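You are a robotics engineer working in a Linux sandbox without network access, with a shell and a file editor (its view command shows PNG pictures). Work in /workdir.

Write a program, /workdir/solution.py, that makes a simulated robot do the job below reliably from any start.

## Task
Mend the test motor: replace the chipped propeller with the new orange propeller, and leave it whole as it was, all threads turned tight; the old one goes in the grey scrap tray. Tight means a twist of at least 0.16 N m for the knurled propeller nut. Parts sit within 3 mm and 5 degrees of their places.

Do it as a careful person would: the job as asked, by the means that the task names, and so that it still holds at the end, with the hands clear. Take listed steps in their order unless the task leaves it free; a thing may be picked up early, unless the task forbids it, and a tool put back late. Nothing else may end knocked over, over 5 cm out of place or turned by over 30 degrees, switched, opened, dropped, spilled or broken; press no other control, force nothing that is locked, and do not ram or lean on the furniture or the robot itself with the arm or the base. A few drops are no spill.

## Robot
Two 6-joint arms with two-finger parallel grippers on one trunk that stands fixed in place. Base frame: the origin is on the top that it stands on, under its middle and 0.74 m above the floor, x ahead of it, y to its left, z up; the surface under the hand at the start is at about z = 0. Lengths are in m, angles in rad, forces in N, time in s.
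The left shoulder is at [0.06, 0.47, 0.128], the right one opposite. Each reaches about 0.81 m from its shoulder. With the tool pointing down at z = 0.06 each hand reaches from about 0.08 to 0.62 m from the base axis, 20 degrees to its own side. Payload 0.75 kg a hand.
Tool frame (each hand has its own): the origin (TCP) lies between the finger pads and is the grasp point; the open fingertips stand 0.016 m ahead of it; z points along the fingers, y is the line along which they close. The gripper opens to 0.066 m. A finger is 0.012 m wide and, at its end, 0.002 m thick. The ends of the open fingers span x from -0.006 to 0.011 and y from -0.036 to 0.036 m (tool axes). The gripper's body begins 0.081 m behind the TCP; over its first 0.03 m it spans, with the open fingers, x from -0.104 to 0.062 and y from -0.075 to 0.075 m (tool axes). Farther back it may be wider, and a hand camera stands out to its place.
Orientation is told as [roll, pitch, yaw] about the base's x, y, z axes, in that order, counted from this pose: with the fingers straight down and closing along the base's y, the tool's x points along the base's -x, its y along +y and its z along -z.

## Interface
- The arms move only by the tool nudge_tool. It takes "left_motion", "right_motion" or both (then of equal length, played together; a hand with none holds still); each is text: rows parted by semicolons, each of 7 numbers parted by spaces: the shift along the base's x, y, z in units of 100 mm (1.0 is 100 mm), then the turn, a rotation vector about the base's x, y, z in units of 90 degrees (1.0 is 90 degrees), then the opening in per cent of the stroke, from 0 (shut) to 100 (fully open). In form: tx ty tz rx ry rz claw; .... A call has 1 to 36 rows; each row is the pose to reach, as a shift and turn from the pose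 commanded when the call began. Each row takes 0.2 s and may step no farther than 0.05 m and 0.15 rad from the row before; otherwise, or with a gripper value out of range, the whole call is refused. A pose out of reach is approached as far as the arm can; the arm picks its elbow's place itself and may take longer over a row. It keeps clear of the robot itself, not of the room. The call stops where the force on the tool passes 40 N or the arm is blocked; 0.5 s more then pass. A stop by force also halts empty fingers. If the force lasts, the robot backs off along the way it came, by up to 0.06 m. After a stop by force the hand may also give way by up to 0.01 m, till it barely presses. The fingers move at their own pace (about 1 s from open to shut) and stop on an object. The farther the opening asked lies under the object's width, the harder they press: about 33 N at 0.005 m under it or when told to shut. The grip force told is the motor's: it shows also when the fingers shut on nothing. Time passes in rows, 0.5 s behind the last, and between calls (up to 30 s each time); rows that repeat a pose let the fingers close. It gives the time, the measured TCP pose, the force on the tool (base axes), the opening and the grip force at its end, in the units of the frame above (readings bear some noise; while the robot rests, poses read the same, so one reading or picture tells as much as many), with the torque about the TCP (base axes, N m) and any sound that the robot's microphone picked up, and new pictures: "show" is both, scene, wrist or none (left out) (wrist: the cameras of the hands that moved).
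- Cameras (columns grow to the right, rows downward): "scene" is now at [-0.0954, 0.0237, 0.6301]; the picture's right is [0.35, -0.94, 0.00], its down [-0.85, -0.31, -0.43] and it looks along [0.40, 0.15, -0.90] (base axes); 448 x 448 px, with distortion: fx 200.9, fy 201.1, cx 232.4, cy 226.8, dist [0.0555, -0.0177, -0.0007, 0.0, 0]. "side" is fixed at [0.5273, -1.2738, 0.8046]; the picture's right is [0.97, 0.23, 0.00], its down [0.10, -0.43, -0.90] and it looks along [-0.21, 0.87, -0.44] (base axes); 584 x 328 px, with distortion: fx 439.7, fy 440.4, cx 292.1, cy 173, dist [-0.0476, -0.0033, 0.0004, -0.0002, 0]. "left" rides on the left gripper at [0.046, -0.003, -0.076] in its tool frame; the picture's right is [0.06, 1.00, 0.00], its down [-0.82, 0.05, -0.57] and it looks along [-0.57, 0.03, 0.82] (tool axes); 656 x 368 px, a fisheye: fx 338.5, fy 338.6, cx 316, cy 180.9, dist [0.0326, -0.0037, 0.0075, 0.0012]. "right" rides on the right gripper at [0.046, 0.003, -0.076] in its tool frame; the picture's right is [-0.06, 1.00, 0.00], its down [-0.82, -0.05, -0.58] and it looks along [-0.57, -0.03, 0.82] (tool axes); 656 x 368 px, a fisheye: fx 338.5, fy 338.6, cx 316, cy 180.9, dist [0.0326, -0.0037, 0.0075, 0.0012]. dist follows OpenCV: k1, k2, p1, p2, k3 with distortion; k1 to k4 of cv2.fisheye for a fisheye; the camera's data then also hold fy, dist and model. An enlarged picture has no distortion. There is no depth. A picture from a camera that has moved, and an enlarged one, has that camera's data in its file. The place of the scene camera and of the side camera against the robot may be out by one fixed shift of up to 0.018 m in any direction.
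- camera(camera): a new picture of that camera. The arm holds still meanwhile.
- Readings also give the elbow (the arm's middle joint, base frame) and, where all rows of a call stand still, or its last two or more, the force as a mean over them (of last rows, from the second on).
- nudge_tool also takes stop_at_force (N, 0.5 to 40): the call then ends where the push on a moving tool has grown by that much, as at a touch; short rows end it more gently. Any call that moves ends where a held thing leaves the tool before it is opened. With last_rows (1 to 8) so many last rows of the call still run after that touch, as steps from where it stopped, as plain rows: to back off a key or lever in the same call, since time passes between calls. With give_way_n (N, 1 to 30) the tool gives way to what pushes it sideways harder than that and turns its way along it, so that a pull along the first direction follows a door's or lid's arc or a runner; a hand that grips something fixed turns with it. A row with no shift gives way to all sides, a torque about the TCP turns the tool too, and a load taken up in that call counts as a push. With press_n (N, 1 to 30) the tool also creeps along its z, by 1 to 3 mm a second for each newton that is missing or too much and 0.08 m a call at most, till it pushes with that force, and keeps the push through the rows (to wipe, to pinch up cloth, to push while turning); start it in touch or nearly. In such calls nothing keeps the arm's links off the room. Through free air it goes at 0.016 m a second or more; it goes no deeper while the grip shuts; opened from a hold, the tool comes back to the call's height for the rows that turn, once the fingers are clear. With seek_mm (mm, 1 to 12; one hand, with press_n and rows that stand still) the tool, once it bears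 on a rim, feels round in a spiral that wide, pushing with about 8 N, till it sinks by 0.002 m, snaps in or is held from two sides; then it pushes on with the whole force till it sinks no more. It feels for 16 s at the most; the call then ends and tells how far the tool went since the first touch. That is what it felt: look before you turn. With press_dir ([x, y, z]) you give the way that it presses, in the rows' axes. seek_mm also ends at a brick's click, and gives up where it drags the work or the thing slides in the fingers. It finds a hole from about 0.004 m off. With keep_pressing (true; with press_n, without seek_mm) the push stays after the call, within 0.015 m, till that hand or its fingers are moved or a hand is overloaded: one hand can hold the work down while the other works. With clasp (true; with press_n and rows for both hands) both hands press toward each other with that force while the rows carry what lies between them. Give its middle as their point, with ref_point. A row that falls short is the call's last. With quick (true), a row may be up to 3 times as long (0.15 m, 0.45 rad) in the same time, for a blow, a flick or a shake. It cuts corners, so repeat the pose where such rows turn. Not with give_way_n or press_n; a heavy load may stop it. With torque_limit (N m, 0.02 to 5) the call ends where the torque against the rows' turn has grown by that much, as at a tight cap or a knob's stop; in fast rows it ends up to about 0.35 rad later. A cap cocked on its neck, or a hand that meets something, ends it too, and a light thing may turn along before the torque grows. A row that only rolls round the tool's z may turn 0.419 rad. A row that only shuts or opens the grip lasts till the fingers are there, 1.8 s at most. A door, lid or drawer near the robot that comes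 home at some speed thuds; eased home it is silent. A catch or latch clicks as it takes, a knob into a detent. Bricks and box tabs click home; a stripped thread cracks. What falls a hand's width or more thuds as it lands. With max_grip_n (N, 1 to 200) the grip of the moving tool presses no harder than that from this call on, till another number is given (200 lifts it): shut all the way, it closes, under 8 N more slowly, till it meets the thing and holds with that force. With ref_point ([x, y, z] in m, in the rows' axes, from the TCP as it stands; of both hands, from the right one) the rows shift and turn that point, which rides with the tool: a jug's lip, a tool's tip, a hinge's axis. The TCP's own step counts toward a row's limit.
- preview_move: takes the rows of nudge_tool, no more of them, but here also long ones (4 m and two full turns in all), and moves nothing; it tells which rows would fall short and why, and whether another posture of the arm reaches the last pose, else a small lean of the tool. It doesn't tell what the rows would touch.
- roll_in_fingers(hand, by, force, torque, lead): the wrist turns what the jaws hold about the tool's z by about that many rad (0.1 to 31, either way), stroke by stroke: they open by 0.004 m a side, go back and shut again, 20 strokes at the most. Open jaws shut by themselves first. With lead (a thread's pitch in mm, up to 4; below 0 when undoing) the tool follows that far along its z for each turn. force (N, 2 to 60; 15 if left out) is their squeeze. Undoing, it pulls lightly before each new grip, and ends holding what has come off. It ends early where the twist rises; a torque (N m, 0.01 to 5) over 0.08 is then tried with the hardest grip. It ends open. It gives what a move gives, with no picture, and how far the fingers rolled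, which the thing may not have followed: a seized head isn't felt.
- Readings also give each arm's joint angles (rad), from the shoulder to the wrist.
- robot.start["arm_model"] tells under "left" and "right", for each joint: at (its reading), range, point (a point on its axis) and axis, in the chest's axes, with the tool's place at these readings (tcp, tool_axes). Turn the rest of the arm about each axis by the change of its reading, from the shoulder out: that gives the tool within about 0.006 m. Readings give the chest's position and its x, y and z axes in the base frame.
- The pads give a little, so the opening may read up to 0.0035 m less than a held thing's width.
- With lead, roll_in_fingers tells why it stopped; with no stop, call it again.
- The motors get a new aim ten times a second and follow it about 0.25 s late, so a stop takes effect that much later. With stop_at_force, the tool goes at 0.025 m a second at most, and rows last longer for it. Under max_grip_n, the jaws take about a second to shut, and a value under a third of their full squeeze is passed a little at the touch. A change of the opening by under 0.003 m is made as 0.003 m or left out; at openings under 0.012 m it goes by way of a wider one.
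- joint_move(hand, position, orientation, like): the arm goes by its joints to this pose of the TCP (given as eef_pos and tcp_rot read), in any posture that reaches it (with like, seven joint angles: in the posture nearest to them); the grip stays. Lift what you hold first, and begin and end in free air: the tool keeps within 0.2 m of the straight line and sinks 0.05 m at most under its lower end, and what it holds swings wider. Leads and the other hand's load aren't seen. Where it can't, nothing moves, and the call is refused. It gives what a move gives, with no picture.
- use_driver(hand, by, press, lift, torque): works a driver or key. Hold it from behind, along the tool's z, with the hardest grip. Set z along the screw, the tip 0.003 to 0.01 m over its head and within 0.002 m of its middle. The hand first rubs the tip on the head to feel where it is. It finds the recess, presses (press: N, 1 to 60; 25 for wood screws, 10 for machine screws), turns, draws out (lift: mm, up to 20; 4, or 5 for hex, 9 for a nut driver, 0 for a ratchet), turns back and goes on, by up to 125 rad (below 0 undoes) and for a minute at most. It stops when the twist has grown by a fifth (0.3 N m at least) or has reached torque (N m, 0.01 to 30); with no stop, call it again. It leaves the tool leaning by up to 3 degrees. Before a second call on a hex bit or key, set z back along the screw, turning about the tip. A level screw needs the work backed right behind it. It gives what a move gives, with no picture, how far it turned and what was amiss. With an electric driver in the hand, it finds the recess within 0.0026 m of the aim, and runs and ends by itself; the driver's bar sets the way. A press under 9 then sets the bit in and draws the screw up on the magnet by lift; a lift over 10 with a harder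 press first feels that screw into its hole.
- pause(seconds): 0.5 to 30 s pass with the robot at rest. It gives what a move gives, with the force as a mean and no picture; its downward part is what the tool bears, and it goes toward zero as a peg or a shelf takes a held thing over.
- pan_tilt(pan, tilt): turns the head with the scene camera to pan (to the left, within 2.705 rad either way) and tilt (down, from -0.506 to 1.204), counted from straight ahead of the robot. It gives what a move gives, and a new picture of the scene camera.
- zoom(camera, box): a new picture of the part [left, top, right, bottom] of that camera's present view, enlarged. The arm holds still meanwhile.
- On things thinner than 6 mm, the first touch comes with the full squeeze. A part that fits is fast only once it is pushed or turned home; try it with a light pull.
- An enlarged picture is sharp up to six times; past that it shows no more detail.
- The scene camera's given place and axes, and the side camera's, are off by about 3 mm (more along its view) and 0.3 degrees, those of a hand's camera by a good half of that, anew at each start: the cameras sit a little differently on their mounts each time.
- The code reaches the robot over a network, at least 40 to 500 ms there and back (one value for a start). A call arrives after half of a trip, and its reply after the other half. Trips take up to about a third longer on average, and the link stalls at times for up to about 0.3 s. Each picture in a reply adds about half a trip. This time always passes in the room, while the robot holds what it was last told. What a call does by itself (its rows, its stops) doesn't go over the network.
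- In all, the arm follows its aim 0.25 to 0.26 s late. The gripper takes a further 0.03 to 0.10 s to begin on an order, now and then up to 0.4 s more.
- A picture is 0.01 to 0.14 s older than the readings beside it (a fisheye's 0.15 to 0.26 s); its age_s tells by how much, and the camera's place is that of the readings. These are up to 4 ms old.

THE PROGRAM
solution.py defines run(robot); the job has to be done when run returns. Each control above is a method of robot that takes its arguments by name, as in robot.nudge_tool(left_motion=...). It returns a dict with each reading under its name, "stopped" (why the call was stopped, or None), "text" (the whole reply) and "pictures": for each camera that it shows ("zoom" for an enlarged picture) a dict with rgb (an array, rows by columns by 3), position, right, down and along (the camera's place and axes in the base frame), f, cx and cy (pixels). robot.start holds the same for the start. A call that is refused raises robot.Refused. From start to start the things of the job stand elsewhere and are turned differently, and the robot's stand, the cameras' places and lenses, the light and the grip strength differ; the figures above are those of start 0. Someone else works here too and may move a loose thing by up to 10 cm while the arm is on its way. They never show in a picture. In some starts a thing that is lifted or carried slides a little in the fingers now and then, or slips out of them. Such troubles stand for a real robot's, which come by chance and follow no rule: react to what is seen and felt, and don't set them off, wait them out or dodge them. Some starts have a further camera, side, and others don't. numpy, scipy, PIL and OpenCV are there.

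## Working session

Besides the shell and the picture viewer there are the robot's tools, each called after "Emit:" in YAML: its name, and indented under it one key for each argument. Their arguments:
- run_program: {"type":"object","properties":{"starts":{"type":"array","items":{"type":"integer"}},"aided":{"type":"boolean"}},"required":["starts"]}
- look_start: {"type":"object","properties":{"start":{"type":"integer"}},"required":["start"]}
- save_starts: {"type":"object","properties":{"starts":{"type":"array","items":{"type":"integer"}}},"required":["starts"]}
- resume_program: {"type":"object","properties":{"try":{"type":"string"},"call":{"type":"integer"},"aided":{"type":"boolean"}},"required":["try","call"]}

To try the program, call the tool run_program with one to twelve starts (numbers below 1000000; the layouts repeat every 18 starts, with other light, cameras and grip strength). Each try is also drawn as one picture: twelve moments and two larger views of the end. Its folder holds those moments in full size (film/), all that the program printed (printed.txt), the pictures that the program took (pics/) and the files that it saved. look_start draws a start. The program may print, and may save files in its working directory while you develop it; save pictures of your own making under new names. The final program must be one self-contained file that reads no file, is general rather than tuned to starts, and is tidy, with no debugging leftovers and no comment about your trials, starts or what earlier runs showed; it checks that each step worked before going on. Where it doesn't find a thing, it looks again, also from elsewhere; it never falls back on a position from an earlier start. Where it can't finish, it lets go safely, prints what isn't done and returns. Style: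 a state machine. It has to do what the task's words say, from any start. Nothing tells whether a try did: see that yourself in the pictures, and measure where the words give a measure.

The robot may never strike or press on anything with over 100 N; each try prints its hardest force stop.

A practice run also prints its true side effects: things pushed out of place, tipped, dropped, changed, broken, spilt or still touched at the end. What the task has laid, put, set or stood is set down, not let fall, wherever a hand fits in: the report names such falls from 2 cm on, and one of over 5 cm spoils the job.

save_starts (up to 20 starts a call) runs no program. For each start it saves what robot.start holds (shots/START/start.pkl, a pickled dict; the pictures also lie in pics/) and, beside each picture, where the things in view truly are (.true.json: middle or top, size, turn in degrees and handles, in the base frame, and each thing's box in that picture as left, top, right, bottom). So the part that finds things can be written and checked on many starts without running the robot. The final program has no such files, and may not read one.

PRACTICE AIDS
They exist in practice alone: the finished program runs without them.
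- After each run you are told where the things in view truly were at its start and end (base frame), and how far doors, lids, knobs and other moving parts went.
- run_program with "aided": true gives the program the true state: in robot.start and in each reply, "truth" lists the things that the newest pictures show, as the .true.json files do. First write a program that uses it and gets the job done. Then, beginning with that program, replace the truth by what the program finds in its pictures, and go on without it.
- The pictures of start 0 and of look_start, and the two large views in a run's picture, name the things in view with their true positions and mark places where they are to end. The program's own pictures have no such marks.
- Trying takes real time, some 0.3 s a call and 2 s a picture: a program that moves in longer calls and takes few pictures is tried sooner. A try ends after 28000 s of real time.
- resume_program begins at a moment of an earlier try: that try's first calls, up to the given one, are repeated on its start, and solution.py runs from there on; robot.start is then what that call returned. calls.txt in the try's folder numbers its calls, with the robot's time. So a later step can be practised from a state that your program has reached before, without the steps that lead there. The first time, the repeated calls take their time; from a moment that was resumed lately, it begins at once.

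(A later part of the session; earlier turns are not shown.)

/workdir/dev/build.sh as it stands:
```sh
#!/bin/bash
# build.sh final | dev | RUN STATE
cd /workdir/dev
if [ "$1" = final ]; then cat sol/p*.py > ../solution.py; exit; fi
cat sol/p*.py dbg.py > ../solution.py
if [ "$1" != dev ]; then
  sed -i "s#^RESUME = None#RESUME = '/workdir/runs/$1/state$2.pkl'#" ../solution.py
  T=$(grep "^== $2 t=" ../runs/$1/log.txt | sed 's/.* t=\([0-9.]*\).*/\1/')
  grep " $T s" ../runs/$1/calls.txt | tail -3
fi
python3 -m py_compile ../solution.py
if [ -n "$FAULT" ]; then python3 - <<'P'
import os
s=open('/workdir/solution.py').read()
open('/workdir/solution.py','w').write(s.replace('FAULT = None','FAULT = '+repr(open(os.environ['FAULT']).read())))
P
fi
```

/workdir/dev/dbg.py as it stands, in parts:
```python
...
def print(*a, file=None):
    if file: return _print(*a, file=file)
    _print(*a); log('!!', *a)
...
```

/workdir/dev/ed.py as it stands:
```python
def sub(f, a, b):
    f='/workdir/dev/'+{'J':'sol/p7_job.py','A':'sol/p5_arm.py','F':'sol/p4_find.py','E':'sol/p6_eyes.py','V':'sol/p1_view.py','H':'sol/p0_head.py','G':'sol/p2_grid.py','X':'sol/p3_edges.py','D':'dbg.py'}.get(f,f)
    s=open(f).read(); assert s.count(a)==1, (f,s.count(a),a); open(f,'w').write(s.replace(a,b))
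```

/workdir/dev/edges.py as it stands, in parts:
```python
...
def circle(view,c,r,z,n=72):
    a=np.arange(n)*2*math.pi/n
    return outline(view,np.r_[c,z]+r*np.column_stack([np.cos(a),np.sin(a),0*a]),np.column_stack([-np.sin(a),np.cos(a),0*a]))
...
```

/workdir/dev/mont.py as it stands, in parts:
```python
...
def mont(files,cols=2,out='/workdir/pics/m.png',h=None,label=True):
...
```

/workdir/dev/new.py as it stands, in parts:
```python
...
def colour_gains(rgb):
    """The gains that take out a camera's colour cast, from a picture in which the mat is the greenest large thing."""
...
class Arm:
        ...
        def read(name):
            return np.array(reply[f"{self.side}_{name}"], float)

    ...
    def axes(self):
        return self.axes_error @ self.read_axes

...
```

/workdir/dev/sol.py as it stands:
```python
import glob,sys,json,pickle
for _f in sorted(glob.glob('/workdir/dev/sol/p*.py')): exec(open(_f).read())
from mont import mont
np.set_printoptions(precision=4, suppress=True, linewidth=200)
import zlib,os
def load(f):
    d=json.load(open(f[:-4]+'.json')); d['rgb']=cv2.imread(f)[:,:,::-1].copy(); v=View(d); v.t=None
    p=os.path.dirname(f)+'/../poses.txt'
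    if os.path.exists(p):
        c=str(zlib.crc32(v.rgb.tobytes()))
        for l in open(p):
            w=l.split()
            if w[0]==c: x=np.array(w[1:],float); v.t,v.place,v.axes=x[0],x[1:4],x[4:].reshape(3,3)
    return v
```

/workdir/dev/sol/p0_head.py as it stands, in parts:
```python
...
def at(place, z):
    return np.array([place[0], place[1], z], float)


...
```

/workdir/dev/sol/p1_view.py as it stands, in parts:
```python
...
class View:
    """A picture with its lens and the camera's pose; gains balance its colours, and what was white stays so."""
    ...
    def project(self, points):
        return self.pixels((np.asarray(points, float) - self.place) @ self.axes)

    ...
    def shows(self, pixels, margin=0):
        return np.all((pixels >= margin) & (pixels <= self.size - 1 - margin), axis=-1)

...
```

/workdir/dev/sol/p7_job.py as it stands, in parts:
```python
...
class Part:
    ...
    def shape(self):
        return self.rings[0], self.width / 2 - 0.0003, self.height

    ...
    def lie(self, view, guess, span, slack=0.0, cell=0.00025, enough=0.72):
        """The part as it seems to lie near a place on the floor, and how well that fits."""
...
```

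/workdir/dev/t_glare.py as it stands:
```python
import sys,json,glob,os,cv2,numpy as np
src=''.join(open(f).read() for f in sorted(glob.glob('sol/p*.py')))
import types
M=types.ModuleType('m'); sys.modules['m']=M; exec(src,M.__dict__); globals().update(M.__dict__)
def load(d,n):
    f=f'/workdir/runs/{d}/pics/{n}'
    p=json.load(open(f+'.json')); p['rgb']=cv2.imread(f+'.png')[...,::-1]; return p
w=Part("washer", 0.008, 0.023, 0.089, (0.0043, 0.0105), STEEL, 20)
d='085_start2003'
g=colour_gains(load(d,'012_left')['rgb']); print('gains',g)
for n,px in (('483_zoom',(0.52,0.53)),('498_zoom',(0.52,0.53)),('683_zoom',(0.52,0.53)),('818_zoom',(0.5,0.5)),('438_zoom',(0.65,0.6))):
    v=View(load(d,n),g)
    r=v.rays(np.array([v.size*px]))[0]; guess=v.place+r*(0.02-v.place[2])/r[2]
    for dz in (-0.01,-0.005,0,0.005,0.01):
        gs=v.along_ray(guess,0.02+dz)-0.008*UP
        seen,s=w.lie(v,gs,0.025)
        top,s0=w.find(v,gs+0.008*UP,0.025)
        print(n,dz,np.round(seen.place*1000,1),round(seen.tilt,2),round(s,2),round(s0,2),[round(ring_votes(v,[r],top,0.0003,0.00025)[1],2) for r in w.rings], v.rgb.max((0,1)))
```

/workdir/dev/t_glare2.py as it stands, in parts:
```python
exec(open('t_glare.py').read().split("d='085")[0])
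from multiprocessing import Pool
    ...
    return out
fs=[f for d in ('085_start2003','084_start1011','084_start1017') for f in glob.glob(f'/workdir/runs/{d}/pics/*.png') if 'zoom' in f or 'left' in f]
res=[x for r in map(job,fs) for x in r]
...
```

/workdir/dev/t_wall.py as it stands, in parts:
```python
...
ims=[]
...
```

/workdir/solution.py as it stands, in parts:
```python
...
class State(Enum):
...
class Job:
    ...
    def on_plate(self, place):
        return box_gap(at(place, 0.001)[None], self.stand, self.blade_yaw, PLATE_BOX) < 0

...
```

```bash
cd /workdir/dev; python3 - <<'P'
from ed import sub
sub('J', "            if part.is_ring and self.visits[State.TURN_OVER, part] < 4:\n", "            if part.is_ring and not self.on_plate(top) and self.visits[State.TURN_OVER, part] < 4:\n")
P
./build.sh final; cp ../solution.py final_v6.py; diff final_v5.py final_v6.py; awk 'length>120' ../solution.py | head; grep -n -i -E "dbg|truth|open\(|pickle|imwrite|\.save\(" ../solution.py; python3 -m py_compile ../solution.py && echo ok
```

```text
109a110
>         self.glare = cv2.erode(np.float32(raw.min(2) > 245), np.ones((7, 7), np.uint8))
534a536,540
> def glare_share(view, radii, middle):
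>     """The share of a ring's edges that lies where the picture is burnt out, and so cannot show."""
>     return float(sample(view.glare, view.project(circles(middle, radii)[0])[None]).mean()) if radii else 0.0
> 
> 
1151a1158
>         score /= max(1 - glare_share(view, self.rings, top), 0.6)
1607c1614
<             if part.is_ring and self.visits[State.TURN_OVER, part] < 4:
---
>             if part.is_ring and not self.on_plate(top) and self.visits[State.TURN_OVER, part] < 4:
ok
```

Emit:
run_program:
  starts: [3006,3007,3008,3009,3010,3011,3012,3013,3014,3015,3016,3017]

```text
start 3006: the program ran to its end; ended at 700 s after 572 calls; force stops 0; side effects: none; picture: runs/087_start3006/film.png
truly, at the start (base frame, m): motor test stand middle [0.325, 0.084, 0.061], turned -130.0 degrees; orange propeller middle [0.293, 0.359, 0.006], turned -160.0 degrees; white spinner cone middle [0.325, 0.084, 0.115], turned -130.0 degrees; chipped propeller middle [0.331, 0.092, 0.083], turned -130.0 degrees; scrap top [0.219, -0.121, 0.004], turned -94.0 degrees; grey scrap tray middle [0.219, -0.121, 0.011], turned -94.0 degrees; yellow supply lead middle [0.266, -0.25, 0.003]; leaflet middle [0.573, 0.118, 0.133], turned -95.0 degrees; yellow plug middle [0.305, -0.29, 0.006], turned -90.0 degrees; white plug middle [0.325, -0.343, 0.006], turned -90.0 degrees; white lead middle [0.229, -0.395, 0.002]
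truly, at the end (base frame, m): motor test stand middle [0.323, 0.084, 0.061], turned -130.0 degrees; orange propeller middle [0.323, 0.085, 0.083], turned -130.0 degrees; white spinner cone middle [0.323, 0.084, 0.115], turned -130.0 degrees; chipped propeller middle [0.209, -0.122, 0.01], turned -4.0 degrees; scrap top [0.219, -0.121, 0.004], turned -94.0 degrees; white plug middle [0.325, -0.447, 0.006], turned -90.0 degrees; white lead middle [0.229, -0.395, 0.002]; red plug middle [0.328, -0.493, 0.006], turned -90.0 degrees; white plug middle [0.325, -0.343, 0.006], turned -90.0 degrees; yellow plug middle [0.305, -0.29, 0.006], turned -90.0 degrees; yellow supply lead middle [0.266, -0.25, 0.003]; purple hard-case pack middle [0.422, -0.625, 0.028], turned -90.0 degrees; grey scrap tray middle [0.219, -0.121, 0.011], turned -94.0 degrees
The motor is mended.

start 3007: the program ran to its end; ended at 821 s after 571 calls; force stops 0; side effects: none; picture: runs/087_start3007/film.png
truly, at the start (base frame, m): motor test stand middle [0.273, 0.125, 0.061], turned -114.0 degrees; orange propeller middle [0.361, 0.307, 0.006], turned -30.0 degrees; white spinner cone middle [0.273, 0.125, 0.115], turned -114.0 degrees; chipped propeller middle [0.277, 0.134, 0.083], turned -114.0 degrees; scrap top [0.241, -0.099, 0.004], turned -62.0 degrees; grey scrap tray middle [0.241, -0.099, 0.011], turned -62.0 degrees; yellow supply lead middle [0.316, -0.251, 0.003]; leaflet middle [0.621, 0.043, 0.133], turned -93.0 degrees; yellow plug middle [0.355, -0.29, 0.006], turned -90.0 degrees; white plug middle [0.374, -0.343, 0.006], turned -90.0 degrees; white lead middle [0.279, -0.395, 0.002]
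truly, at the end (base frame, m): motor test stand middle [0.273, 0.125, 0.061], turned -114.0 degrees; orange propeller middle [0.273, 0.125, 0.083], turned 66.0 degrees; white spinner cone middle [0.273, 0.125, 0.115], turned -111.0 degrees; chipped propeller middle [0.251, -0.097, 0.01], turned -151.0 degrees; scrap top [0.241, -0.099, 0.004], turned -62.0 degrees; white lead middle [0.279, -0.395, 0.002]; white plug middle [0.374, -0.447, 0.006], turned -90.0 degrees; red plug middle [0.378, -0.493, 0.006], turned -90.0 degrees; white plug middle [0.374, -0.343, 0.006], turned -90.0 degrees; yellow plug middle [0.355, -0.29, 0.006], turned -90.0 degrees; yellow supply lead middle [0.316, -0.251, 0.003]; purple hard-case pack middle [0.472, -0.625, 0.028], turned -90.0 degrees; grey scrap tray middle [0.241, -0.099, 0.011], turned -62.0 degrees
The motor is mended.

start 3008: the program ran to its end; ended at 765 s after 579 calls; force stops 0; side effects: none; picture: runs/087_start3008/film.png
truly, at the start (base frame, m): motor test stand middle [0.376, 0.106, 0.061], turned -44.0 degrees; orange propeller middle [0.288, 0.234, 0.006], turned 177.0 degrees; white spinner cone middle [0.376, 0.106, 0.115], turned -44.0 degrees; chipped propeller middle [0.369, 0.113, 0.083], turned -44.0 degrees; scrap top [0.215, -0.078, 0.004], turned -105.0 degrees; purple hard-case pack middle [0.422, -0.575, 0.028], turned -90.0 degrees; red plug middle [0.328, -0.443, 0.006], turned -90.0 degrees; white plug middle [0.324, -0.397, 0.006], turned -90.0 degrees; white plug middle [0.324, -0.293, 0.006], turned -90.0 degrees; white lead middle [0.229, -0.345, 0.002]; yellow plug middle [0.305, -0.24, 0.006], turned -90.0 degrees; yellow supply lead middle [0.266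, -0.201, 0.003]; leaflet middle [0.593, 0.125, 0.133], turned -91.0 degrees
truly, at the end (base frame, m): motor test stand middle [0.376, 0.106, 0.061], turned -44.0 degrees; orange propeller middle [0.376, 0.106, 0.083], turned -44.0 degrees; white spinner cone middle [0.376, 0.106, 0.115], turned -50.0 degrees; chipped propeller middle [0.214, -0.08, 0.01], turned 166.0 degrees; scrap top [0.215, -0.078, 0.004], turned -105.0 degrees; purple hard-case pack middle [0.422, -0.575, 0.028], turned -90.0 degrees; red plug middle [0.328, -0.443, 0.006], turned -90.0 degrees; white plug middle [0.324, -0.397, 0.006], turned -90.0 degrees; white plug middle [0.324, -0.293, 0.006], turned -90.0 degrees; white lead middle [0.229, -0.345, 0.002]; yellow plug middle [0.305, -0.24, 0.006], turned -90.0 degrees; yellow supply lead middle [0.266, -0.201, 0.003]
PICK_UP (new propeller): it is not where it was
The motor is mended.

start 3009: the program ran to its end; ended at 711 s after 567 calls; force stops 0; side effects: none; picture: runs/087_start3009/film.png
truly, at the start (base frame, m): motor test stand middle [0.255, 0.153, 0.061], turned -86.0 degrees; orange propeller middle [0.361, 0.317, 0.006], turned 153.0 degrees; white spinner cone middle [0.255, 0.153, 0.115], turned -86.0 degrees; chipped propeller middle [0.254, 0.163, 0.083], turned -86.0 degrees; scrap top [0.226, -0.038, 0.004], turned -87.0 degrees; white plug middle [0.324, -0.447, 0.006], turned -90.0 degrees; red plug middle [0.328, -0.493, 0.006], turned -90.0 degrees; purple hard-case pack middle [0.422, -0.625, 0.028], turned -90.0 degrees; white plug middle [0.324, -0.343, 0.006], turned -90.0 degrees; white lead middle [0.229, -0.395, 0.002]; yellow plug middle [0.305, -0.29, 0.006],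 turned -90.0 degrees; yellow supply lead middle [0.266, -0.251, 0.003]
truly, at the end (base frame, m): motor test stand middle [0.254, 0.156, 0.061], turned -85.0 degrees; orange propeller middle [0.254, 0.155, 0.083], turned -87.0 degrees; white spinner cone middle [0.254, 0.156, 0.115], turned -86.0 degrees; chipped propeller middle [0.234, -0.04, 0.01], turned -178.0 degrees; scrap top [0.226, -0.038, 0.004], turned -87.0 degrees; white plug middle [0.324, -0.447, 0.006], turned -90.0 degrees; red plug middle [0.328, -0.493, 0.006], turned -90.0 degrees; purple hard-case pack middle [0.422, -0.625, 0.028], turned -90.0 degrees; white plug middle [0.324, -0.343, 0.006], turned -90.0 degrees; white lead middle [0.229, -0.395, 0.002]; yellow plug middle [0.305, -0.29, 0.006], turned -90.0 degrees; yellow supply lead middle [0.266, -0.251, 0.003]
The motor is mended.

start 3010: the program ran to its end; ended at 972 s after 624 calls; force stops 0; side effects: none; picture: runs/087_start3010/film.png
truly, at the start (base frame, m): motor test stand middle [0.431, 0.086, 0.061], turned -88.0 degrees; orange propeller middle [0.457, 0.284, 0.006], turned -99.0 degrees; white spinner cone middle [0.431, 0.086, 0.115], turned -88.0 degrees; chipped propeller middle [0.431, 0.096, 0.083], turned -88.0 degrees; scrap top [0.287, -0.06, 0.004], turned -97.0 degrees; grey scrap tray middle [0.287, -0.06, 0.011], turned -97.0 degrees; yellow supply lead middle [0.316, -0.25, 0.003]; yellow plug middle [0.355, -0.29, 0.006], turned -90.0 degrees; leaflet middle [0.636, -0.004, 0.133], turned -87.0 degrees; white plug middle [0.375, -0.343, 0.006], turned -90.0 degrees; white lead middle [0.279, -0.395, 0.002]
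truly, at the end (base frame, m): motor test stand middle [0.431, 0.086, 0.061], turned -88.0 degrees; orange propeller middle [0.431, 0.087, 0.083], turned 92.0 degrees; white spinner cone middle [0.431, 0.086, 0.115], turned -89.0 degrees; chipped propeller middle [0.297, -0.065, 0.01], turned 174.0 degrees; scrap top [0.287, -0.06, 0.004], turned -97.0 degrees; white lead middle [0.279, -0.395, 0.002]; white plug middle [0.375, -0.447, 0.006], turned -90.0 degrees; red plug middle [0.378, -0.493, 0.006], turned -90.0 degrees; white plug middle [0.375, -0.343, 0.006], turned -90.0 degrees; yellow plug middle [0.355, -0.29, 0.006], turned -90.0 degrees; yellow supply lead middle [0.316, -0.25, 0.003]; purple hard-case pack middle [0.472, -0.625, 0.028], turned -90.0 degrees
PICK_UP (nut): it is not where it was
The motor is mended.

start 3011: the program ran to its end; ended at 721 s after 631 calls; force stops 0; side effects: none; picture: runs/087_start3011/film.png
truly, at the start (base frame, m): motor test stand middle [0.388, 0.048, 0.061], turned -82.0 degrees; orange propeller middle [0.255, 0.214, 0.006], turned 178.0 degrees; white spinner cone middle [0.388, 0.048, 0.115], turned -82.0 degrees; chipped propeller middle [0.386, 0.058, 0.083], turned -82.0 degrees; scrap top [0.194, -0.119, 0.004], turned -84.0 degrees; grey scrap tray middle [0.194, -0.119, 0.011], turned -84.0 degrees; yellow supply lead middle [0.266, -0.251, 0.003]; leaflet middle [0.597, 0.072, 0.133], turned -92.0 degrees; yellow plug middle [0.305, -0.29, 0.006], turned -90.0 degrees; white plug middle [0.324, -0.343, 0.006], turned -90.0 degrees; white lead middle [0.229, -0.395, 0.002]; white plug middle [0.324, -0.447, 0.006], turned -90.0 degrees
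truly, at the end (base frame, m): motor test stand middle [0.387, 0.048, 0.061], turned -82.0 degrees; orange propeller middle [0.387, 0.048, 0.083], turned -83.0 degrees; white spinner cone middle [0.387, 0.048, 0.115], turned -82.0 degrees; chipped propeller middle [0.206, -0.12, 0.01], turned -173.0 degrees; scrap top [0.194, -0.116, 0.004], turned -84.0 degrees; white plug middle [0.324, -0.447, 0.006], turned -90.0 degrees; white lead middle [0.229, -0.395, 0.002]; red plug middle [0.328, -0.493, 0.006], turned -90.0 degrees; white plug middle [0.324, -0.343, 0.006], turned -90.0 degrees; yellow plug middle [0.305, -0.29, 0.006], turned -90.0 degrees; yellow supply lead middle [0.266, -0.251, 0.003]; purple hard-case pack middle [0.422, -0.625, 0.028], turned -90.0 degrees; grey scrap tray middle [0.194, -0.116, 0.011], turned -84.0 degrees
The motor is mended.

start 3012: the program ran to its end; ended at 723 s after 575 calls; force stops 0; side effects: none; picture: runs/087_start3012/film.png
truly, at the start (base frame, m): motor test stand middle [0.289, 0.057, 0.061], turned -107.0 degrees; orange propeller middle [0.254, 0.212, 0.006], turned 178.0 degrees; white spinner cone middle [0.289, 0.057, 0.115], turned -107.0 degrees; chipped propeller middle [0.292, 0.067, 0.083], turned -107.0 degrees; scrap top [0.272, -0.092, 0.004], turned -94.0 degrees; grey scrap tray middle [0.272, -0.092, 0.011], turned -94.0 degrees; yellow supply lead middle [0.316, -0.25, 0.003]; yellow plug middle [0.355, -0.29, 0.006], turned -90.0 degrees; white plug middle [0.375, -0.343, 0.006], turned -90.0 degrees; white lead middle [0.279, -0.395, 0.002]; leaflet middle [0.629, 0.175, 0.133], turned -85.0 degrees; white plug middle [0.375, -0.447, 0.006], turned -90.0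 degrees
truly, at the end (base frame, m): motor test stand middle [0.289, 0.057, 0.061], turned -107.0 degrees; orange propeller middle [0.29, 0.057, 0.083], turned -107.0 degrees; white spinner cone middle [0.289, 0.057, 0.115], turned -95.0 degrees; chipped propeller middle [0.267, -0.093, 0.01], turned 176.0 degrees; scrap top [0.272, -0.092, 0.004], turned -94.0 degrees; white lead middle [0.279, -0.395, 0.002]; white plug middle [0.375, -0.447, 0.006], turned -90.0 degrees; red plug middle [0.378, -0.493, 0.006], turned -90.0 degrees; white plug middle [0.375, -0.343, 0.006], turned -90.0 degrees; yellow plug middle [0.355, -0.29, 0.006], turned -90.0 degrees; yellow supply lead middle [0.316, -0.25, 0.003]; purple hard-case pack middle [0.472, -0.625, 0.028], turned -90.0 degrees; grey scrap tray middle [0.272, -0.092, 0.011], turned -94.0 degrees
The motor is mended.

start 3013: the program ran to its end; ended at 711 s after 571 calls; force stops 0; side effects: none; picture: runs/087_start3013/film.png
truly, at the start (base frame, m): motor test stand middle [0.315, 0.146, 0.061], turned -25.0 degrees; orange propeller middle [0.296, 0.281, 0.006], turned -6.0 degrees; white spinner cone middle [0.315, 0.146, 0.115], turned -25.0 degrees; chipped propeller middle [0.306, 0.151, 0.083], turned -25.0 degrees; scrap top [0.201, -0.063, 0.004], turned -83.0 degrees; purple hard-case pack middle [0.422, -0.575, 0.028], turned -90.0 degrees; red plug middle [0.328, -0.443, 0.006], turned -90.0 degrees; white plug middle [0.324, -0.397, 0.006], turned -90.0 degrees; white plug middle [0.324, -0.293, 0.006], turned -90.0 degrees; white lead middle [0.229, -0.345, 0.002]; yellow plug middle [0.305, -0.24, 0.006], turned -90.0 degrees; yellow supply lead middle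 [0.266, -0.201, 0.003]
truly, at the end (base frame, m): motor test stand middle [0.314, 0.147, 0.061], turned -25.0 degrees; orange propeller middle [0.314, 0.147, 0.083], turned 154.0 degrees; white spinner cone middle [0.314, 0.147, 0.115], turned -26.0 degrees; chipped propeller middle [0.211, -0.062, 0.01], turned -173.0 degrees; scrap top [0.201, -0.063, 0.004], turned -83.0 degrees; purple hard-case pack middle [0.422, -0.575, 0.028], turned -90.0 degrees; red plug middle [0.328, -0.443, 0.006], turned -90.0 degrees; white plug middle [0.324, -0.397, 0.006], turned -90.0 degrees; white plug middle [0.324, -0.293, 0.006], turned -90.0 degrees; white lead middle [0.229, -0.345, 0.002]; yellow plug middle [0.305, -0.24, 0.006], turned -90.0 degrees; yellow supply lead middle [0.266, -0.201, 0.003]
The motor is mended.

start 3014: the program ran to its end; ended at 861 s after 599 calls; force stops 0; side effects: none; picture: runs/087_start3014/film.png
truly, at the start (base frame, m): motor test stand middle [0.369, 0.073, 0.061], turned -64.0 degrees; orange propeller middle [0.24, 0.244, 0.006], turned -21.0 degrees; white spinner cone middle [0.369, 0.073, 0.115], turned -64.0 degrees; chipped propeller middle [0.365, 0.082, 0.083], turned -64.0 degrees; scrap top [0.245, -0.111, 0.004], turned -83.0 degrees; grey scrap tray middle [0.245, -0.111, 0.011], turned -83.0 degrees; yellow supply lead middle [0.316, -0.25, 0.003]; yellow plug middle [0.355, -0.29, 0.006], turned -90.0 degrees; leaflet middle [0.632, 0.106, 0.133], turned -88.0 degrees; white plug middle [0.375, -0.343, 0.006], turned -90.0 degrees; white lead middle [0.279, -0.395, 0.002]; white plug middle [0.375, -0.447, 0.006], turned -90.0 degrees
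truly, at the end (base frame, m): motor test stand middle [0.368, 0.074, 0.061], turned -64.0 degrees; orange propeller middle [0.368, 0.074, 0.083], turned -64.0 degrees; white spinner cone middle [0.368, 0.074, 0.115], turned -63.0 degrees; chipped propeller middle [0.255, -0.111, 0.01], turned -172.0 degrees; scrap top [0.245, -0.111, 0.004], turned -83.0 degrees; white lead middle [0.279, -0.395, 0.002]; white plug middle [0.375, -0.447, 0.006], turned -90.0 degrees; red plug middle [0.378, -0.493, 0.006], turned -90.0 degrees; white plug middle [0.375, -0.343, 0.006], turned -90.0 degrees; yellow plug middle [0.355, -0.29, 0.006], turned -90.0 degrees; yellow supply lead middle [0.316, -0.25, 0.003]; purple hard-case pack middle [0.472, -0.625, 0.028], turned -90.0 degrees; grey scrap tray middle [0.245, -0.111, 0.011], turned -83.0 degrees
SCREW_ON (nut): the fingers missed the nut
The motor is mended.

start 3015: the program ran to its end; ended at 725 s after 595 calls; force stops 0; side effects: none; picture: runs/087_start3015/film.png
truly, at the start (base frame, m): motor test stand middle [0.444, 0.046, 0.061], turned -98.0 degrees; orange propeller middle [0.198, 0.113, 0.006], turned 167.0 degrees; white spinner cone middle [0.444, 0.046, 0.115], turned -98.0 degrees; chipped propeller middle [0.446, 0.056, 0.083], turned -98.0 degrees; scrap top [0.294, -0.122, 0.004], turned -88.0 degrees; grey scrap tray middle [0.294, -0.122, 0.011], turned -88.0 degrees; yellow supply lead middle [0.316, -0.251, 0.003]; yellow plug middle [0.355, -0.29, 0.006], turned -90.0 degrees; white plug middle [0.374, -0.343, 0.006], turned -90.0 degrees; leaflet middle [0.653, 0.069, 0.133], turned -90.0 degrees; white lead middle [0.279, -0.395, 0.002]; white plug middle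 [0.374, -0.447, 0.006], turned -90.0 degrees
truly, at the end (base frame, m): motor test stand middle [0.445, 0.045, 0.061], turned -98.0 degrees; orange propeller middle [0.445, 0.046, 0.083], turned -98.0 degrees; white spinner cone middle [0.445, 0.045, 0.115], turned -97.0 degrees; chipped propeller middle [0.303, -0.126, 0.01], turned -170.0 degrees; scrap top [0.291, -0.118, 0.004], turned -88.0 degrees; white lead middle [0.279, -0.395, 0.002]; white plug middle [0.374, -0.447, 0.006], turned -90.0 degrees; red plug middle [0.378, -0.493, 0.006], turned -90.0 degrees; white plug middle [0.374, -0.343, 0.006], turned -90.0 degrees; yellow plug middle [0.355, -0.29, 0.006], turned -90.0 degrees; yellow supply lead middle [0.316, -0.251, 0.003]; purple hard-case pack middle [0.472, -0.625, 0.028], turned -90.0 degrees; grey scrap tray middle [0.291, -0.118, 0.011], turned -88.0 degrees
The motor is mended.

start 3016: the program ran to its end; ended at 845 s after 598 calls; force stops 0; side effects: none; picture: runs/087_start3016/film.png
truly, at the start (base frame, m): motor test stand middle [0.344, 0.117, 0.061], turned -66.0 degrees; orange propeller middle [0.254, 0.319, 0.006], turned -39.0 degrees; white spinner cone middle [0.344, 0.117, 0.115], turned -66.0 degrees; chipped propeller middle [0.34, 0.126, 0.083], turned -66.0 degrees; scrap top [0.23, -0.069, 0.004], turned -72.0 degrees; white plug middle [0.324, -0.447, 0.006], turned -90.0 degrees; red plug middle [0.328, -0.493, 0.006], turned -90.0 degrees; purple hard-case pack middle [0.422, -0.625, 0.028], turned -90.0 degrees; white plug middle [0.324, -0.343, 0.006], turned -90.0 degrees; white lead middle [0.229, -0.395, 0.002]; yellow plug middle [0.305, -0.29, 0.006], turned -90.0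 degrees; yellow supply lead middle [0.266, -0.251, 0.003]; leaflet middle [0.566, 0.057, 0.133], turned -88.0 degrees; grey scrap tray middle [0.23, -0.069, 0.011], turned -72.0 degrees
truly, at the end (base frame, m): motor test stand middle [0.343, 0.117, 0.061], turned -66.0 degrees; orange propeller middle [0.344, 0.118, 0.083], turned 114.0 degrees; white spinner cone middle [0.343, 0.117, 0.115], turned -65.0 degrees; chipped propeller middle [0.24, -0.068, 0.01], turned -161.0 degrees; scrap top [0.23, -0.069, 0.004], turned -72.0 degrees; white plug middle [0.324, -0.447, 0.006], turned -90.0 degrees; red plug middle [0.328, -0.493, 0.006], turned -90.0 degrees; purple hard-case pack middle [0.422, -0.625, 0.028], turned -90.0 degrees; white plug middle [0.324, -0.343, 0.006], turned -90.0 degrees; white lead middle [0.229, -0.395, 0.002]; yellow plug middle [0.305, -0.29, 0.006], turned -90.0 degrees; yellow supply lead middle [0.266, -0.251, 0.003]
The motor is mended.

start 3017: the program ran to its end; ended at 2016 s after 1042 calls; force stops 0; side effects: none; picture: runs/087_start3017/film.png
truly, at the start (base frame, m): motor test stand middle [0.344, 0.16, 0.061], turned -71.0 degrees; orange propeller middle [0.367, 0.332, 0.006], turned -1.0 degrees; white spinner cone middle [0.344, 0.16, 0.115], turned -71.0 degrees; chipped propeller middle [0.341, 0.169, 0.083], turned -71.0 degrees; scrap top [0.292, 0.012, 0.004], turned -91.0 degrees; purple hard-case pack middle [0.472, -0.525, 0.028], turned -90.0 degrees; red plug middle [0.378, -0.393, 0.006], turned -90.0 degrees; white plug middle [0.374, -0.347, 0.006], turned -90.0 degrees; white lead middle [0.279, -0.295, 0.002]; white plug middle [0.374, -0.243, 0.006], turned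 -90.0 degrees; yellow plug middle [0.355, -0.19, 0.006], turned -90.0 degrees; leaflet middle [0.623, 0.198, 0.133], turned -91.0 degrees; yellow supply lead middle [0.316, -0.151, 0.003]; green receiver battery middle [0.358, -0.85, 0.015], turned -6.0 degrees; orange receiver middle [0.258, -0.85, 0.009], turned -170.0 degrees
truly, at the end (base frame, m): motor test stand middle [0.344, 0.16, 0.061], turned -71.0 degrees; orange propeller middle [0.235, 0.253, 0.006], turned 93.0 degrees; thick washer middle [0.531, 0.642, 0.012], turned 92.0 degrees; knurled propeller nut middle [0.476, 0.258, 0.007], turned 84.0 degrees; white spinner cone middle [0.353, 0.406, 0.024], turned 101.0 degrees; chipped propeller middle [0.301, 0.01, 0.01], turned 179.0 degrees; scrap top [0.292, 0.012, 0.004], turned -91.0 degrees; purple hard-case pack middle [0.472, -0.525, 0.028], turned -90.0 degrees; red plug middle [0.378, -0.393, 0.006], turned -90.0 degrees; white plug middle [0.374, -0.347, 0.006], turned -90.0 degrees; white lead middle [0.279, -0.295, 0.002]; white plug middle [0.374, -0.243, 0.006], turned -90.0 degrees; yellow plug middle [0.355, -0.19, 0.006], turned -90.0 degrees; yellow supply lead middle [0.316, -0.151, 0.003]; green receiver battery middle [0.358, -0.85, 0.015], turned -6.0 degrees; orange receiver middle [0.258, -0.85, 0.009], turned -170.0 degrees
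he washer: the hand cannot get at that place
While looking for the washer: the hand cannot get at that place
While looking for the washer: the hand cannot get at that place
While looking for the washer: the hand cannot get at that place
While looking for the washer: the hand cannot get at that place
While looking for the washer: the hand cannot get at that place
While looking for the washer: the hand cannot get at that place
SEARCH (washer): it cannot be found
While looking for the washer: the hand cannot get at that place
While looking for the washer: the hand cannot get at that place
While looking for the washer: the hand cannot get at that place
While looking for the washer: the hand cannot get at that place
While looking for the washer: the hand cannot get at that place
While looking for the washer: the hand cannot get at that place
While looking for the washer: the hand cannot get at that place
While looking for the washer: the hand cannot get at that place
While looking for the washer: the hand cannot get at that place
While looking for the washer: the hand cannot get at that place
SEARCH (washer): it cannot be found
While looking for the washer: the hand cannot get at that place
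While looking for the washer: the hand cannot get at that place
While looking for the washer: the hand cannot get at that place
While looking for the washer: the hand cannot get at that place
While looking for the washer: the hand cannot get at that place
While looking for the washer: the hand cannot get at that place
While looking for the washer: the hand cannot get at that place
While looking for the washer: the hand cannot get at that place
SEARCH (washer): it cannot be found
While looking for the washer: the hand cannot get at that place
While looking for the washer: the hand cannot get at that place
While looking for the washer: the hand cannot get at that place
While looking for the washer: the hand cannot get at that place
While looking for the washer: the hand cannot get at that place
While looking for the washer: the hand cannot get at that place
While looking for the washer: the hand cannot get at that place
While looking for the washer: the hand cannot get at that place
While looking for the washer: the hand cannot get at that place
SEARCH (washer): it cannot be found
Not done: the new propeller is not on the motor; the washer is not on the motor; the nut is not on the motor; the spinner is not on the motor; the nut is not tight; the spinner has not snapped home.
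```

```bash
cd /workdir; uniq -c runs/087_start3017/printed.txt | cut -c1-220; ls runs/087_start3017/film; ls runs/087_start3017/pics | grep png | sort -n | tr '\n' ' ' | cut -c1-2500
```

```text
      1 PUT_ON (washer): a move was stopped (stopped in row 13 (left hand): the held thing left the tool; the commanded pose is now the measured one)
      6 While looking for the washer: the hand cannot get at that place
      1 SEARCH (washer): it cannot be found
      1 While looking for the washer: the hand cannot get at that place
      1 PICK_UP (washer): it is not where it was
      9 While looking for the washer: the hand cannot get at that place
      1 SEARCH (washer): it cannot be found
      8 While looking for the washer: the hand cannot get at that place
      1 SEARCH (washer): it cannot be found
     10 While looking for the washer: the hand cannot get at that place
      1 SEARCH (washer): it cannot be found
      9 While looking for the washer: the hand cannot get at that place
      1 SEARCH (washer): it cannot be found
      8 While looking for the washer: the hand cannot get at that place
      1 SEARCH (washer): it cannot be found
     10 While looking for the washer: the hand cannot get at that place
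      1 SEARCH (washer): it cannot be found
      8 While looking for the washer: the hand cannot get at that place
      1 SEARCH (washer): it cannot be found
      9 While looking for the washer: the hand cannot get at that place
      1 SEARCH (washer): it cannot be found
      1 Not done: the new propeller is not on the motor; the washer is not on the motor; the nut is not on the motor; the spinner is not on the motor; the nut is not tight; the spinner has not snapped home.
00_0s.png
01_47s.png
02_110s.png
03_171s.png
04_270s.png
05_417s.png
06_657s.png
07_816s.png
08_1022s.png
09_1271s.png
10_1674s.png
11_2016s.png
000_left.png 000_right.png 000_scene.png 000_side.png 005_scene.png 006_zoom.png 010_left.png 015_left.png 016_left.png 041_left.png 045_left.png 059_left.png 060_zoom.png 069_left.png 070_zoom.png 078_left.png 079_zoom.png 088_left.png 089_zoom.png 104_left.png 105_zoom.png 113_left.png 114_zoom.png 123_left.png 124_zoom.png 133_left.png 134_zoom.png 142_left.png 143_zoom.png 159_left.png 160_zoom.png 180_left.png 184_left.png 185_zoom.png 199_left.png 200_zoom.png 223_left.png 226_left.png 227_zoom.png 242_left.png 243_zoom.png 266_zoom.png 270_left.png 271_zoom.png 275_left.png 276_zoom.png 287_left.png 294_left.png 298_left.png 299_zoom.png 311_left.png 312_zoom.png 313_zoom.png 317_left.png 318_zoom.png 358_left.png 359_zoom.png 366_left.png 370_left.png 371_zoom.png 387_left.png 388_zoom.png 392_zoom.png 393_zoom.png 394_zoom.png 395_zoom.png 397_zoom.png 399_zoom.png 401_zoom.png 403_zoom.png 406_zoom.png 410_left.png 411_zoom.png 414_zoom.png 419_left.png 420_zoom.png 423_zoom.png 426_left.png 431_left.png 434_left.png 436_zoom.png 438_zoom.png 441_zoom.png 443_zoom.png 445_zoom.png 447_zoom.png 449_zoom.png 455_left.png 456_zoom.png 459_zoom.png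 461_zoom.png 463_zoom.png 465_zoom.png 468_zoom.png 470_zoom.png 474_left.png 475_zoom.png 478_zoom.png 481_left.png 486_left.png 487_zoom.png 509_left.png 512_left.png 513_zoom.png 525_left.png 526_zoom.png 531_left.png 532_zoom.png 535_zoom.png 537_zoom.png 539_zoom.png 541_zoom.png 544_zoom.png 546_zoom.png 548_zoom.png 551_left.png 556_left.png 557_zoom.png 563_left.png 564_zoom.png 568_left.png 572_left.png 573_zoom.png 576_zoom.png 578_zoom.png 580_zoom.png 583_zoom.png 587_left.png 588_zoom.png 591_zoom.png 593_zoom.png 595_zoom.png 600_left.png 601_zoom.png 605_zoom.png 607_zoom.png 609_zoom.png 611_zoom.png 613_zoom.png 617_left.png 618_zoom.png 621_zoom.png 623_zoom.png 628_left.png 631_left.png 636_left.png 637_zoom.png 643_left.png 644_zoom.png 648_left.png 653_left.png 654_zoom.png 657_zoom.png 659_zoom.png 661_zoom.png 663_zoom.png 665_zoom.png 667_zoom.png 672_left.png 673_zoom.png 676_zoom.png 679_zoom.png 681_zoom.png 685_left.png 686_zoom.png 689_zoom.png 693_left.png 694_zoom.png 697_zoom.png 699_zoom.png 701_zoom.png 706_left.png 711_left.png 712_zoom.png 716_left.png 720_left.png 721_zoom.png 726_left.png 727_zoom.png 732_left.png 734_zoom.png 736_zoom.png 740_left.png 741_zoom.png 744_zoom.png 746_zoom.png 748_zoom.png 750_zoom.png 752_zoom.png 755_zoom.png 760_left.png 761_zoom.png 7
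```

View /workdir/runs/087_start3017/film.png

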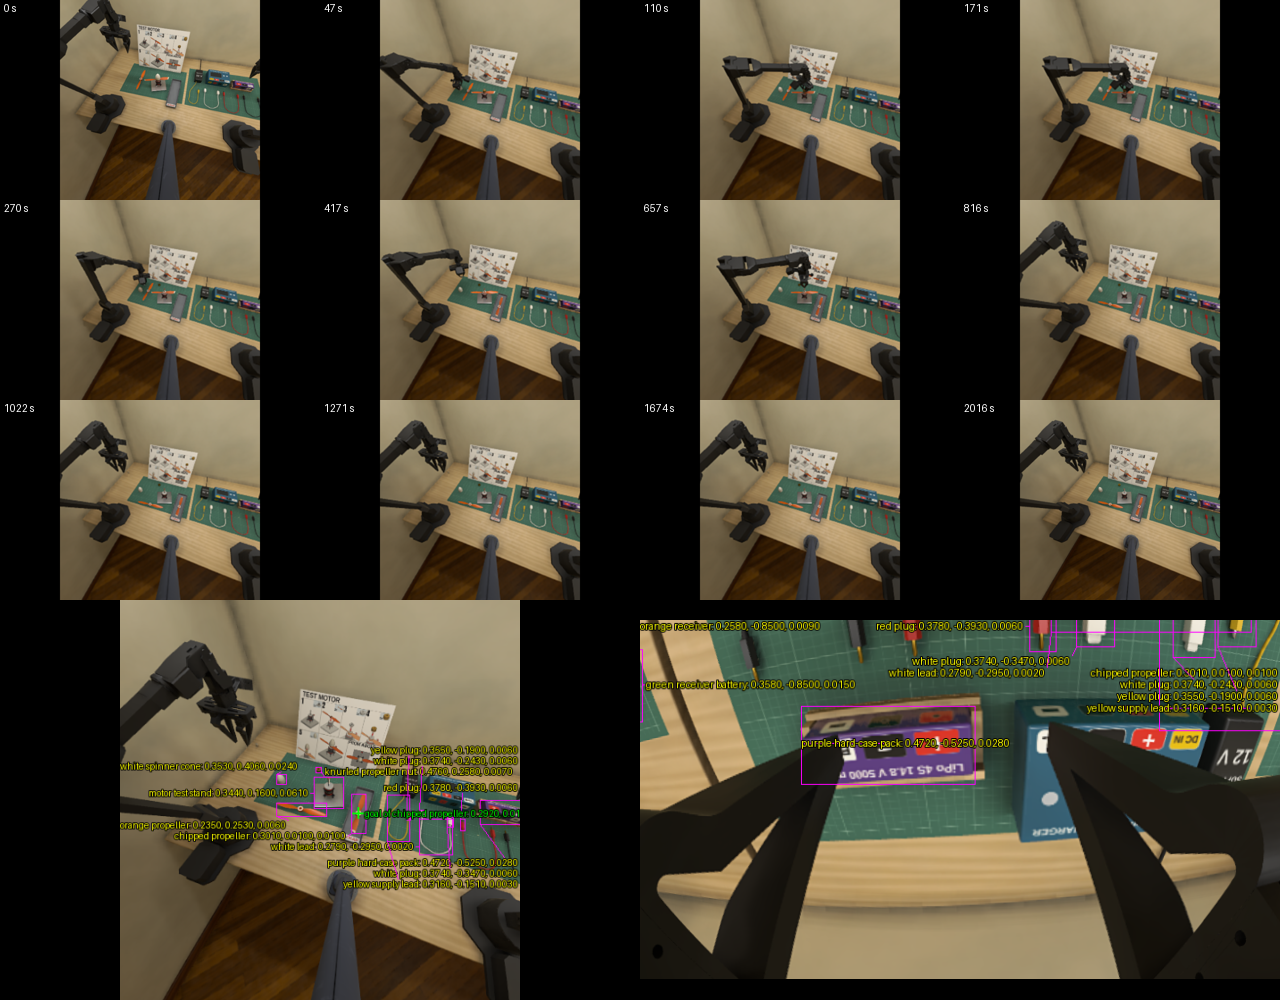

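```bash
cd /workdir/dev; cat > t_3017.py <<'P'
exec(open('t_glare.py').read().split("d='085")[0])
d='087_start3017'; W=np.array([0.531,0.642,0.012]); ims=[]
g=colour_gains(load(d,'006_zoom')['rgb'])
for f in sorted(glob.glob(f'/workdir/runs/{d}/pics/*.png'),key=lambda f:int(os.path.basename(f).split('_')[0])):
    n=os.path.basename(f)[:-4]
    if int(n.split('_')[0])<385: continue
    p=load(d,n); v=View(p,g); px=v.project(W)
    if v.shows(px,5) and (W-v.place)@v.axes[:,2]>0:
        if 'zoom' in n:
            seen,s=w.lie(v,at(W,0),0.04,cell=0.0007); print(n,px.round(),np.round(seen.place*1000),round(seen.tilt,2),round(math.degrees(seen.yaw)),round(s,2))
        im=p['rgb'][...,::-1].copy(); cv2.circle(im,tuple(int(x) for x in px),45,(0,0,255),1)
        im=cv2.resize(im,(450,450 if 'zoom' in n else 252)); c=np.zeros((450,450,3),np.uint8); c[:im.shape[0]]=im
        cv2.putText(c,n,(3,16),0,0.6,(0,255,255),2); ims.append(c)
print(len(ims)); ims=ims[:12]
while len(ims)%4: ims.append(np.zeros((450,450,3),np.uint8))
cv2.imwrite('/tmp/mont.png',np.vstack([np.hstack(ims[i:i+4]) for i in range(0,len(ims),4)]))
P
python3 t_3017.py; cat t_wall.py | head -40
```

```text
438_zoom [218. 138.] [525. 641.  -0.] 1.53 3 0.63
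548_zoom [ 9. 72.] [525. 635.   0.] 1.6 137 0.46
593_zoom [150. 207.] [525. 642.  -0.] 1.52 4 0.65
595_zoom [359.  41.] [525. 641.  -0.] 1.51 3 0.62
663_zoom [227. 159.] [525. 641.   0.] 1.54 2 0.65
699_zoom [86. 13.] [525. 641.  -0.] 1.53 3 0.62
748_zoom [ 71. 240.] [525. 641.   0.] 1.52 3 0.64
750_zoom [297. 106.] [525. 642.  -0.] 1.51 4 0.64
778_zoom [13. 72.] [525. 642.  -0.] 1.47 4 0.59
808_zoom [153. 204.] [525. 641.  -0.] 1.52 2 0.64
810_zoom [361.  35.] [525. 642.  -0.] 1.51 4 0.65
887_zoom [229. 159.] [525. 641.  -0.] 1.51 3 0.64
916_zoom [84.  7.] [525. 641.  -0.] 1.53 2 0.61
960_zoom [ 76. 237.] [525. 642.  -0.] 1.54 2 0.65
962_zoom [301. 101.] [525. 642.  -0.] 1.53 3 0.65
986_zoom [13. 72.] [525. 641.  -0.] 1.47 4 0.58
1030_zoom [156. 201.] [525. 642.  -0.] 1.51 3 0.65
1032_zoom [362.  35.] [525. 641.   0.] 1.55 3 0.63
1101_zoom [230. 156.] [525. 641.  -0.] 1.52 3 0.63
55
exec(open('/workdir/dev/sol.py').read())
ims=[]
for r in (143,144,145,146,148,151):
    d=f'/workdir/runs/054_start{r}'
    f=sorted(glob.glob(d+'/pics/*scene.png'))[1]; v=load(f)
    xs,ys=np.meshgrid(np.arange(0.9,-0.1,-0.002),np.arange(0.8,0.1,-0.002),indexing='ij')
    px=v.project(np.dstack([xs,ys,0*xs])).astype(np.float32)
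    im=cv2.remap(v.rgb,px[...,0],px[...,1],cv2.INTER_LINEAR)[:,:,::-1].copy()
    for y in (0.4,0.5,0.6,0.7):
        c=int((0.8-y)/0.002); cv2.line(im,(c,0),(c,25),(0,0,255),1); cv2.line(im,(c,300),(c,325),(0,0,255),1); cv2.putText(im,str(y),(c-12,40),0,0.4,(0,0,255))
    cv2.putText(im,str(r),(5,490),0,0.6,(0,255,255))
    ims.append(im)
cv2.imwrite('/workdir/pics/m.png',np.hstack(ims))
```

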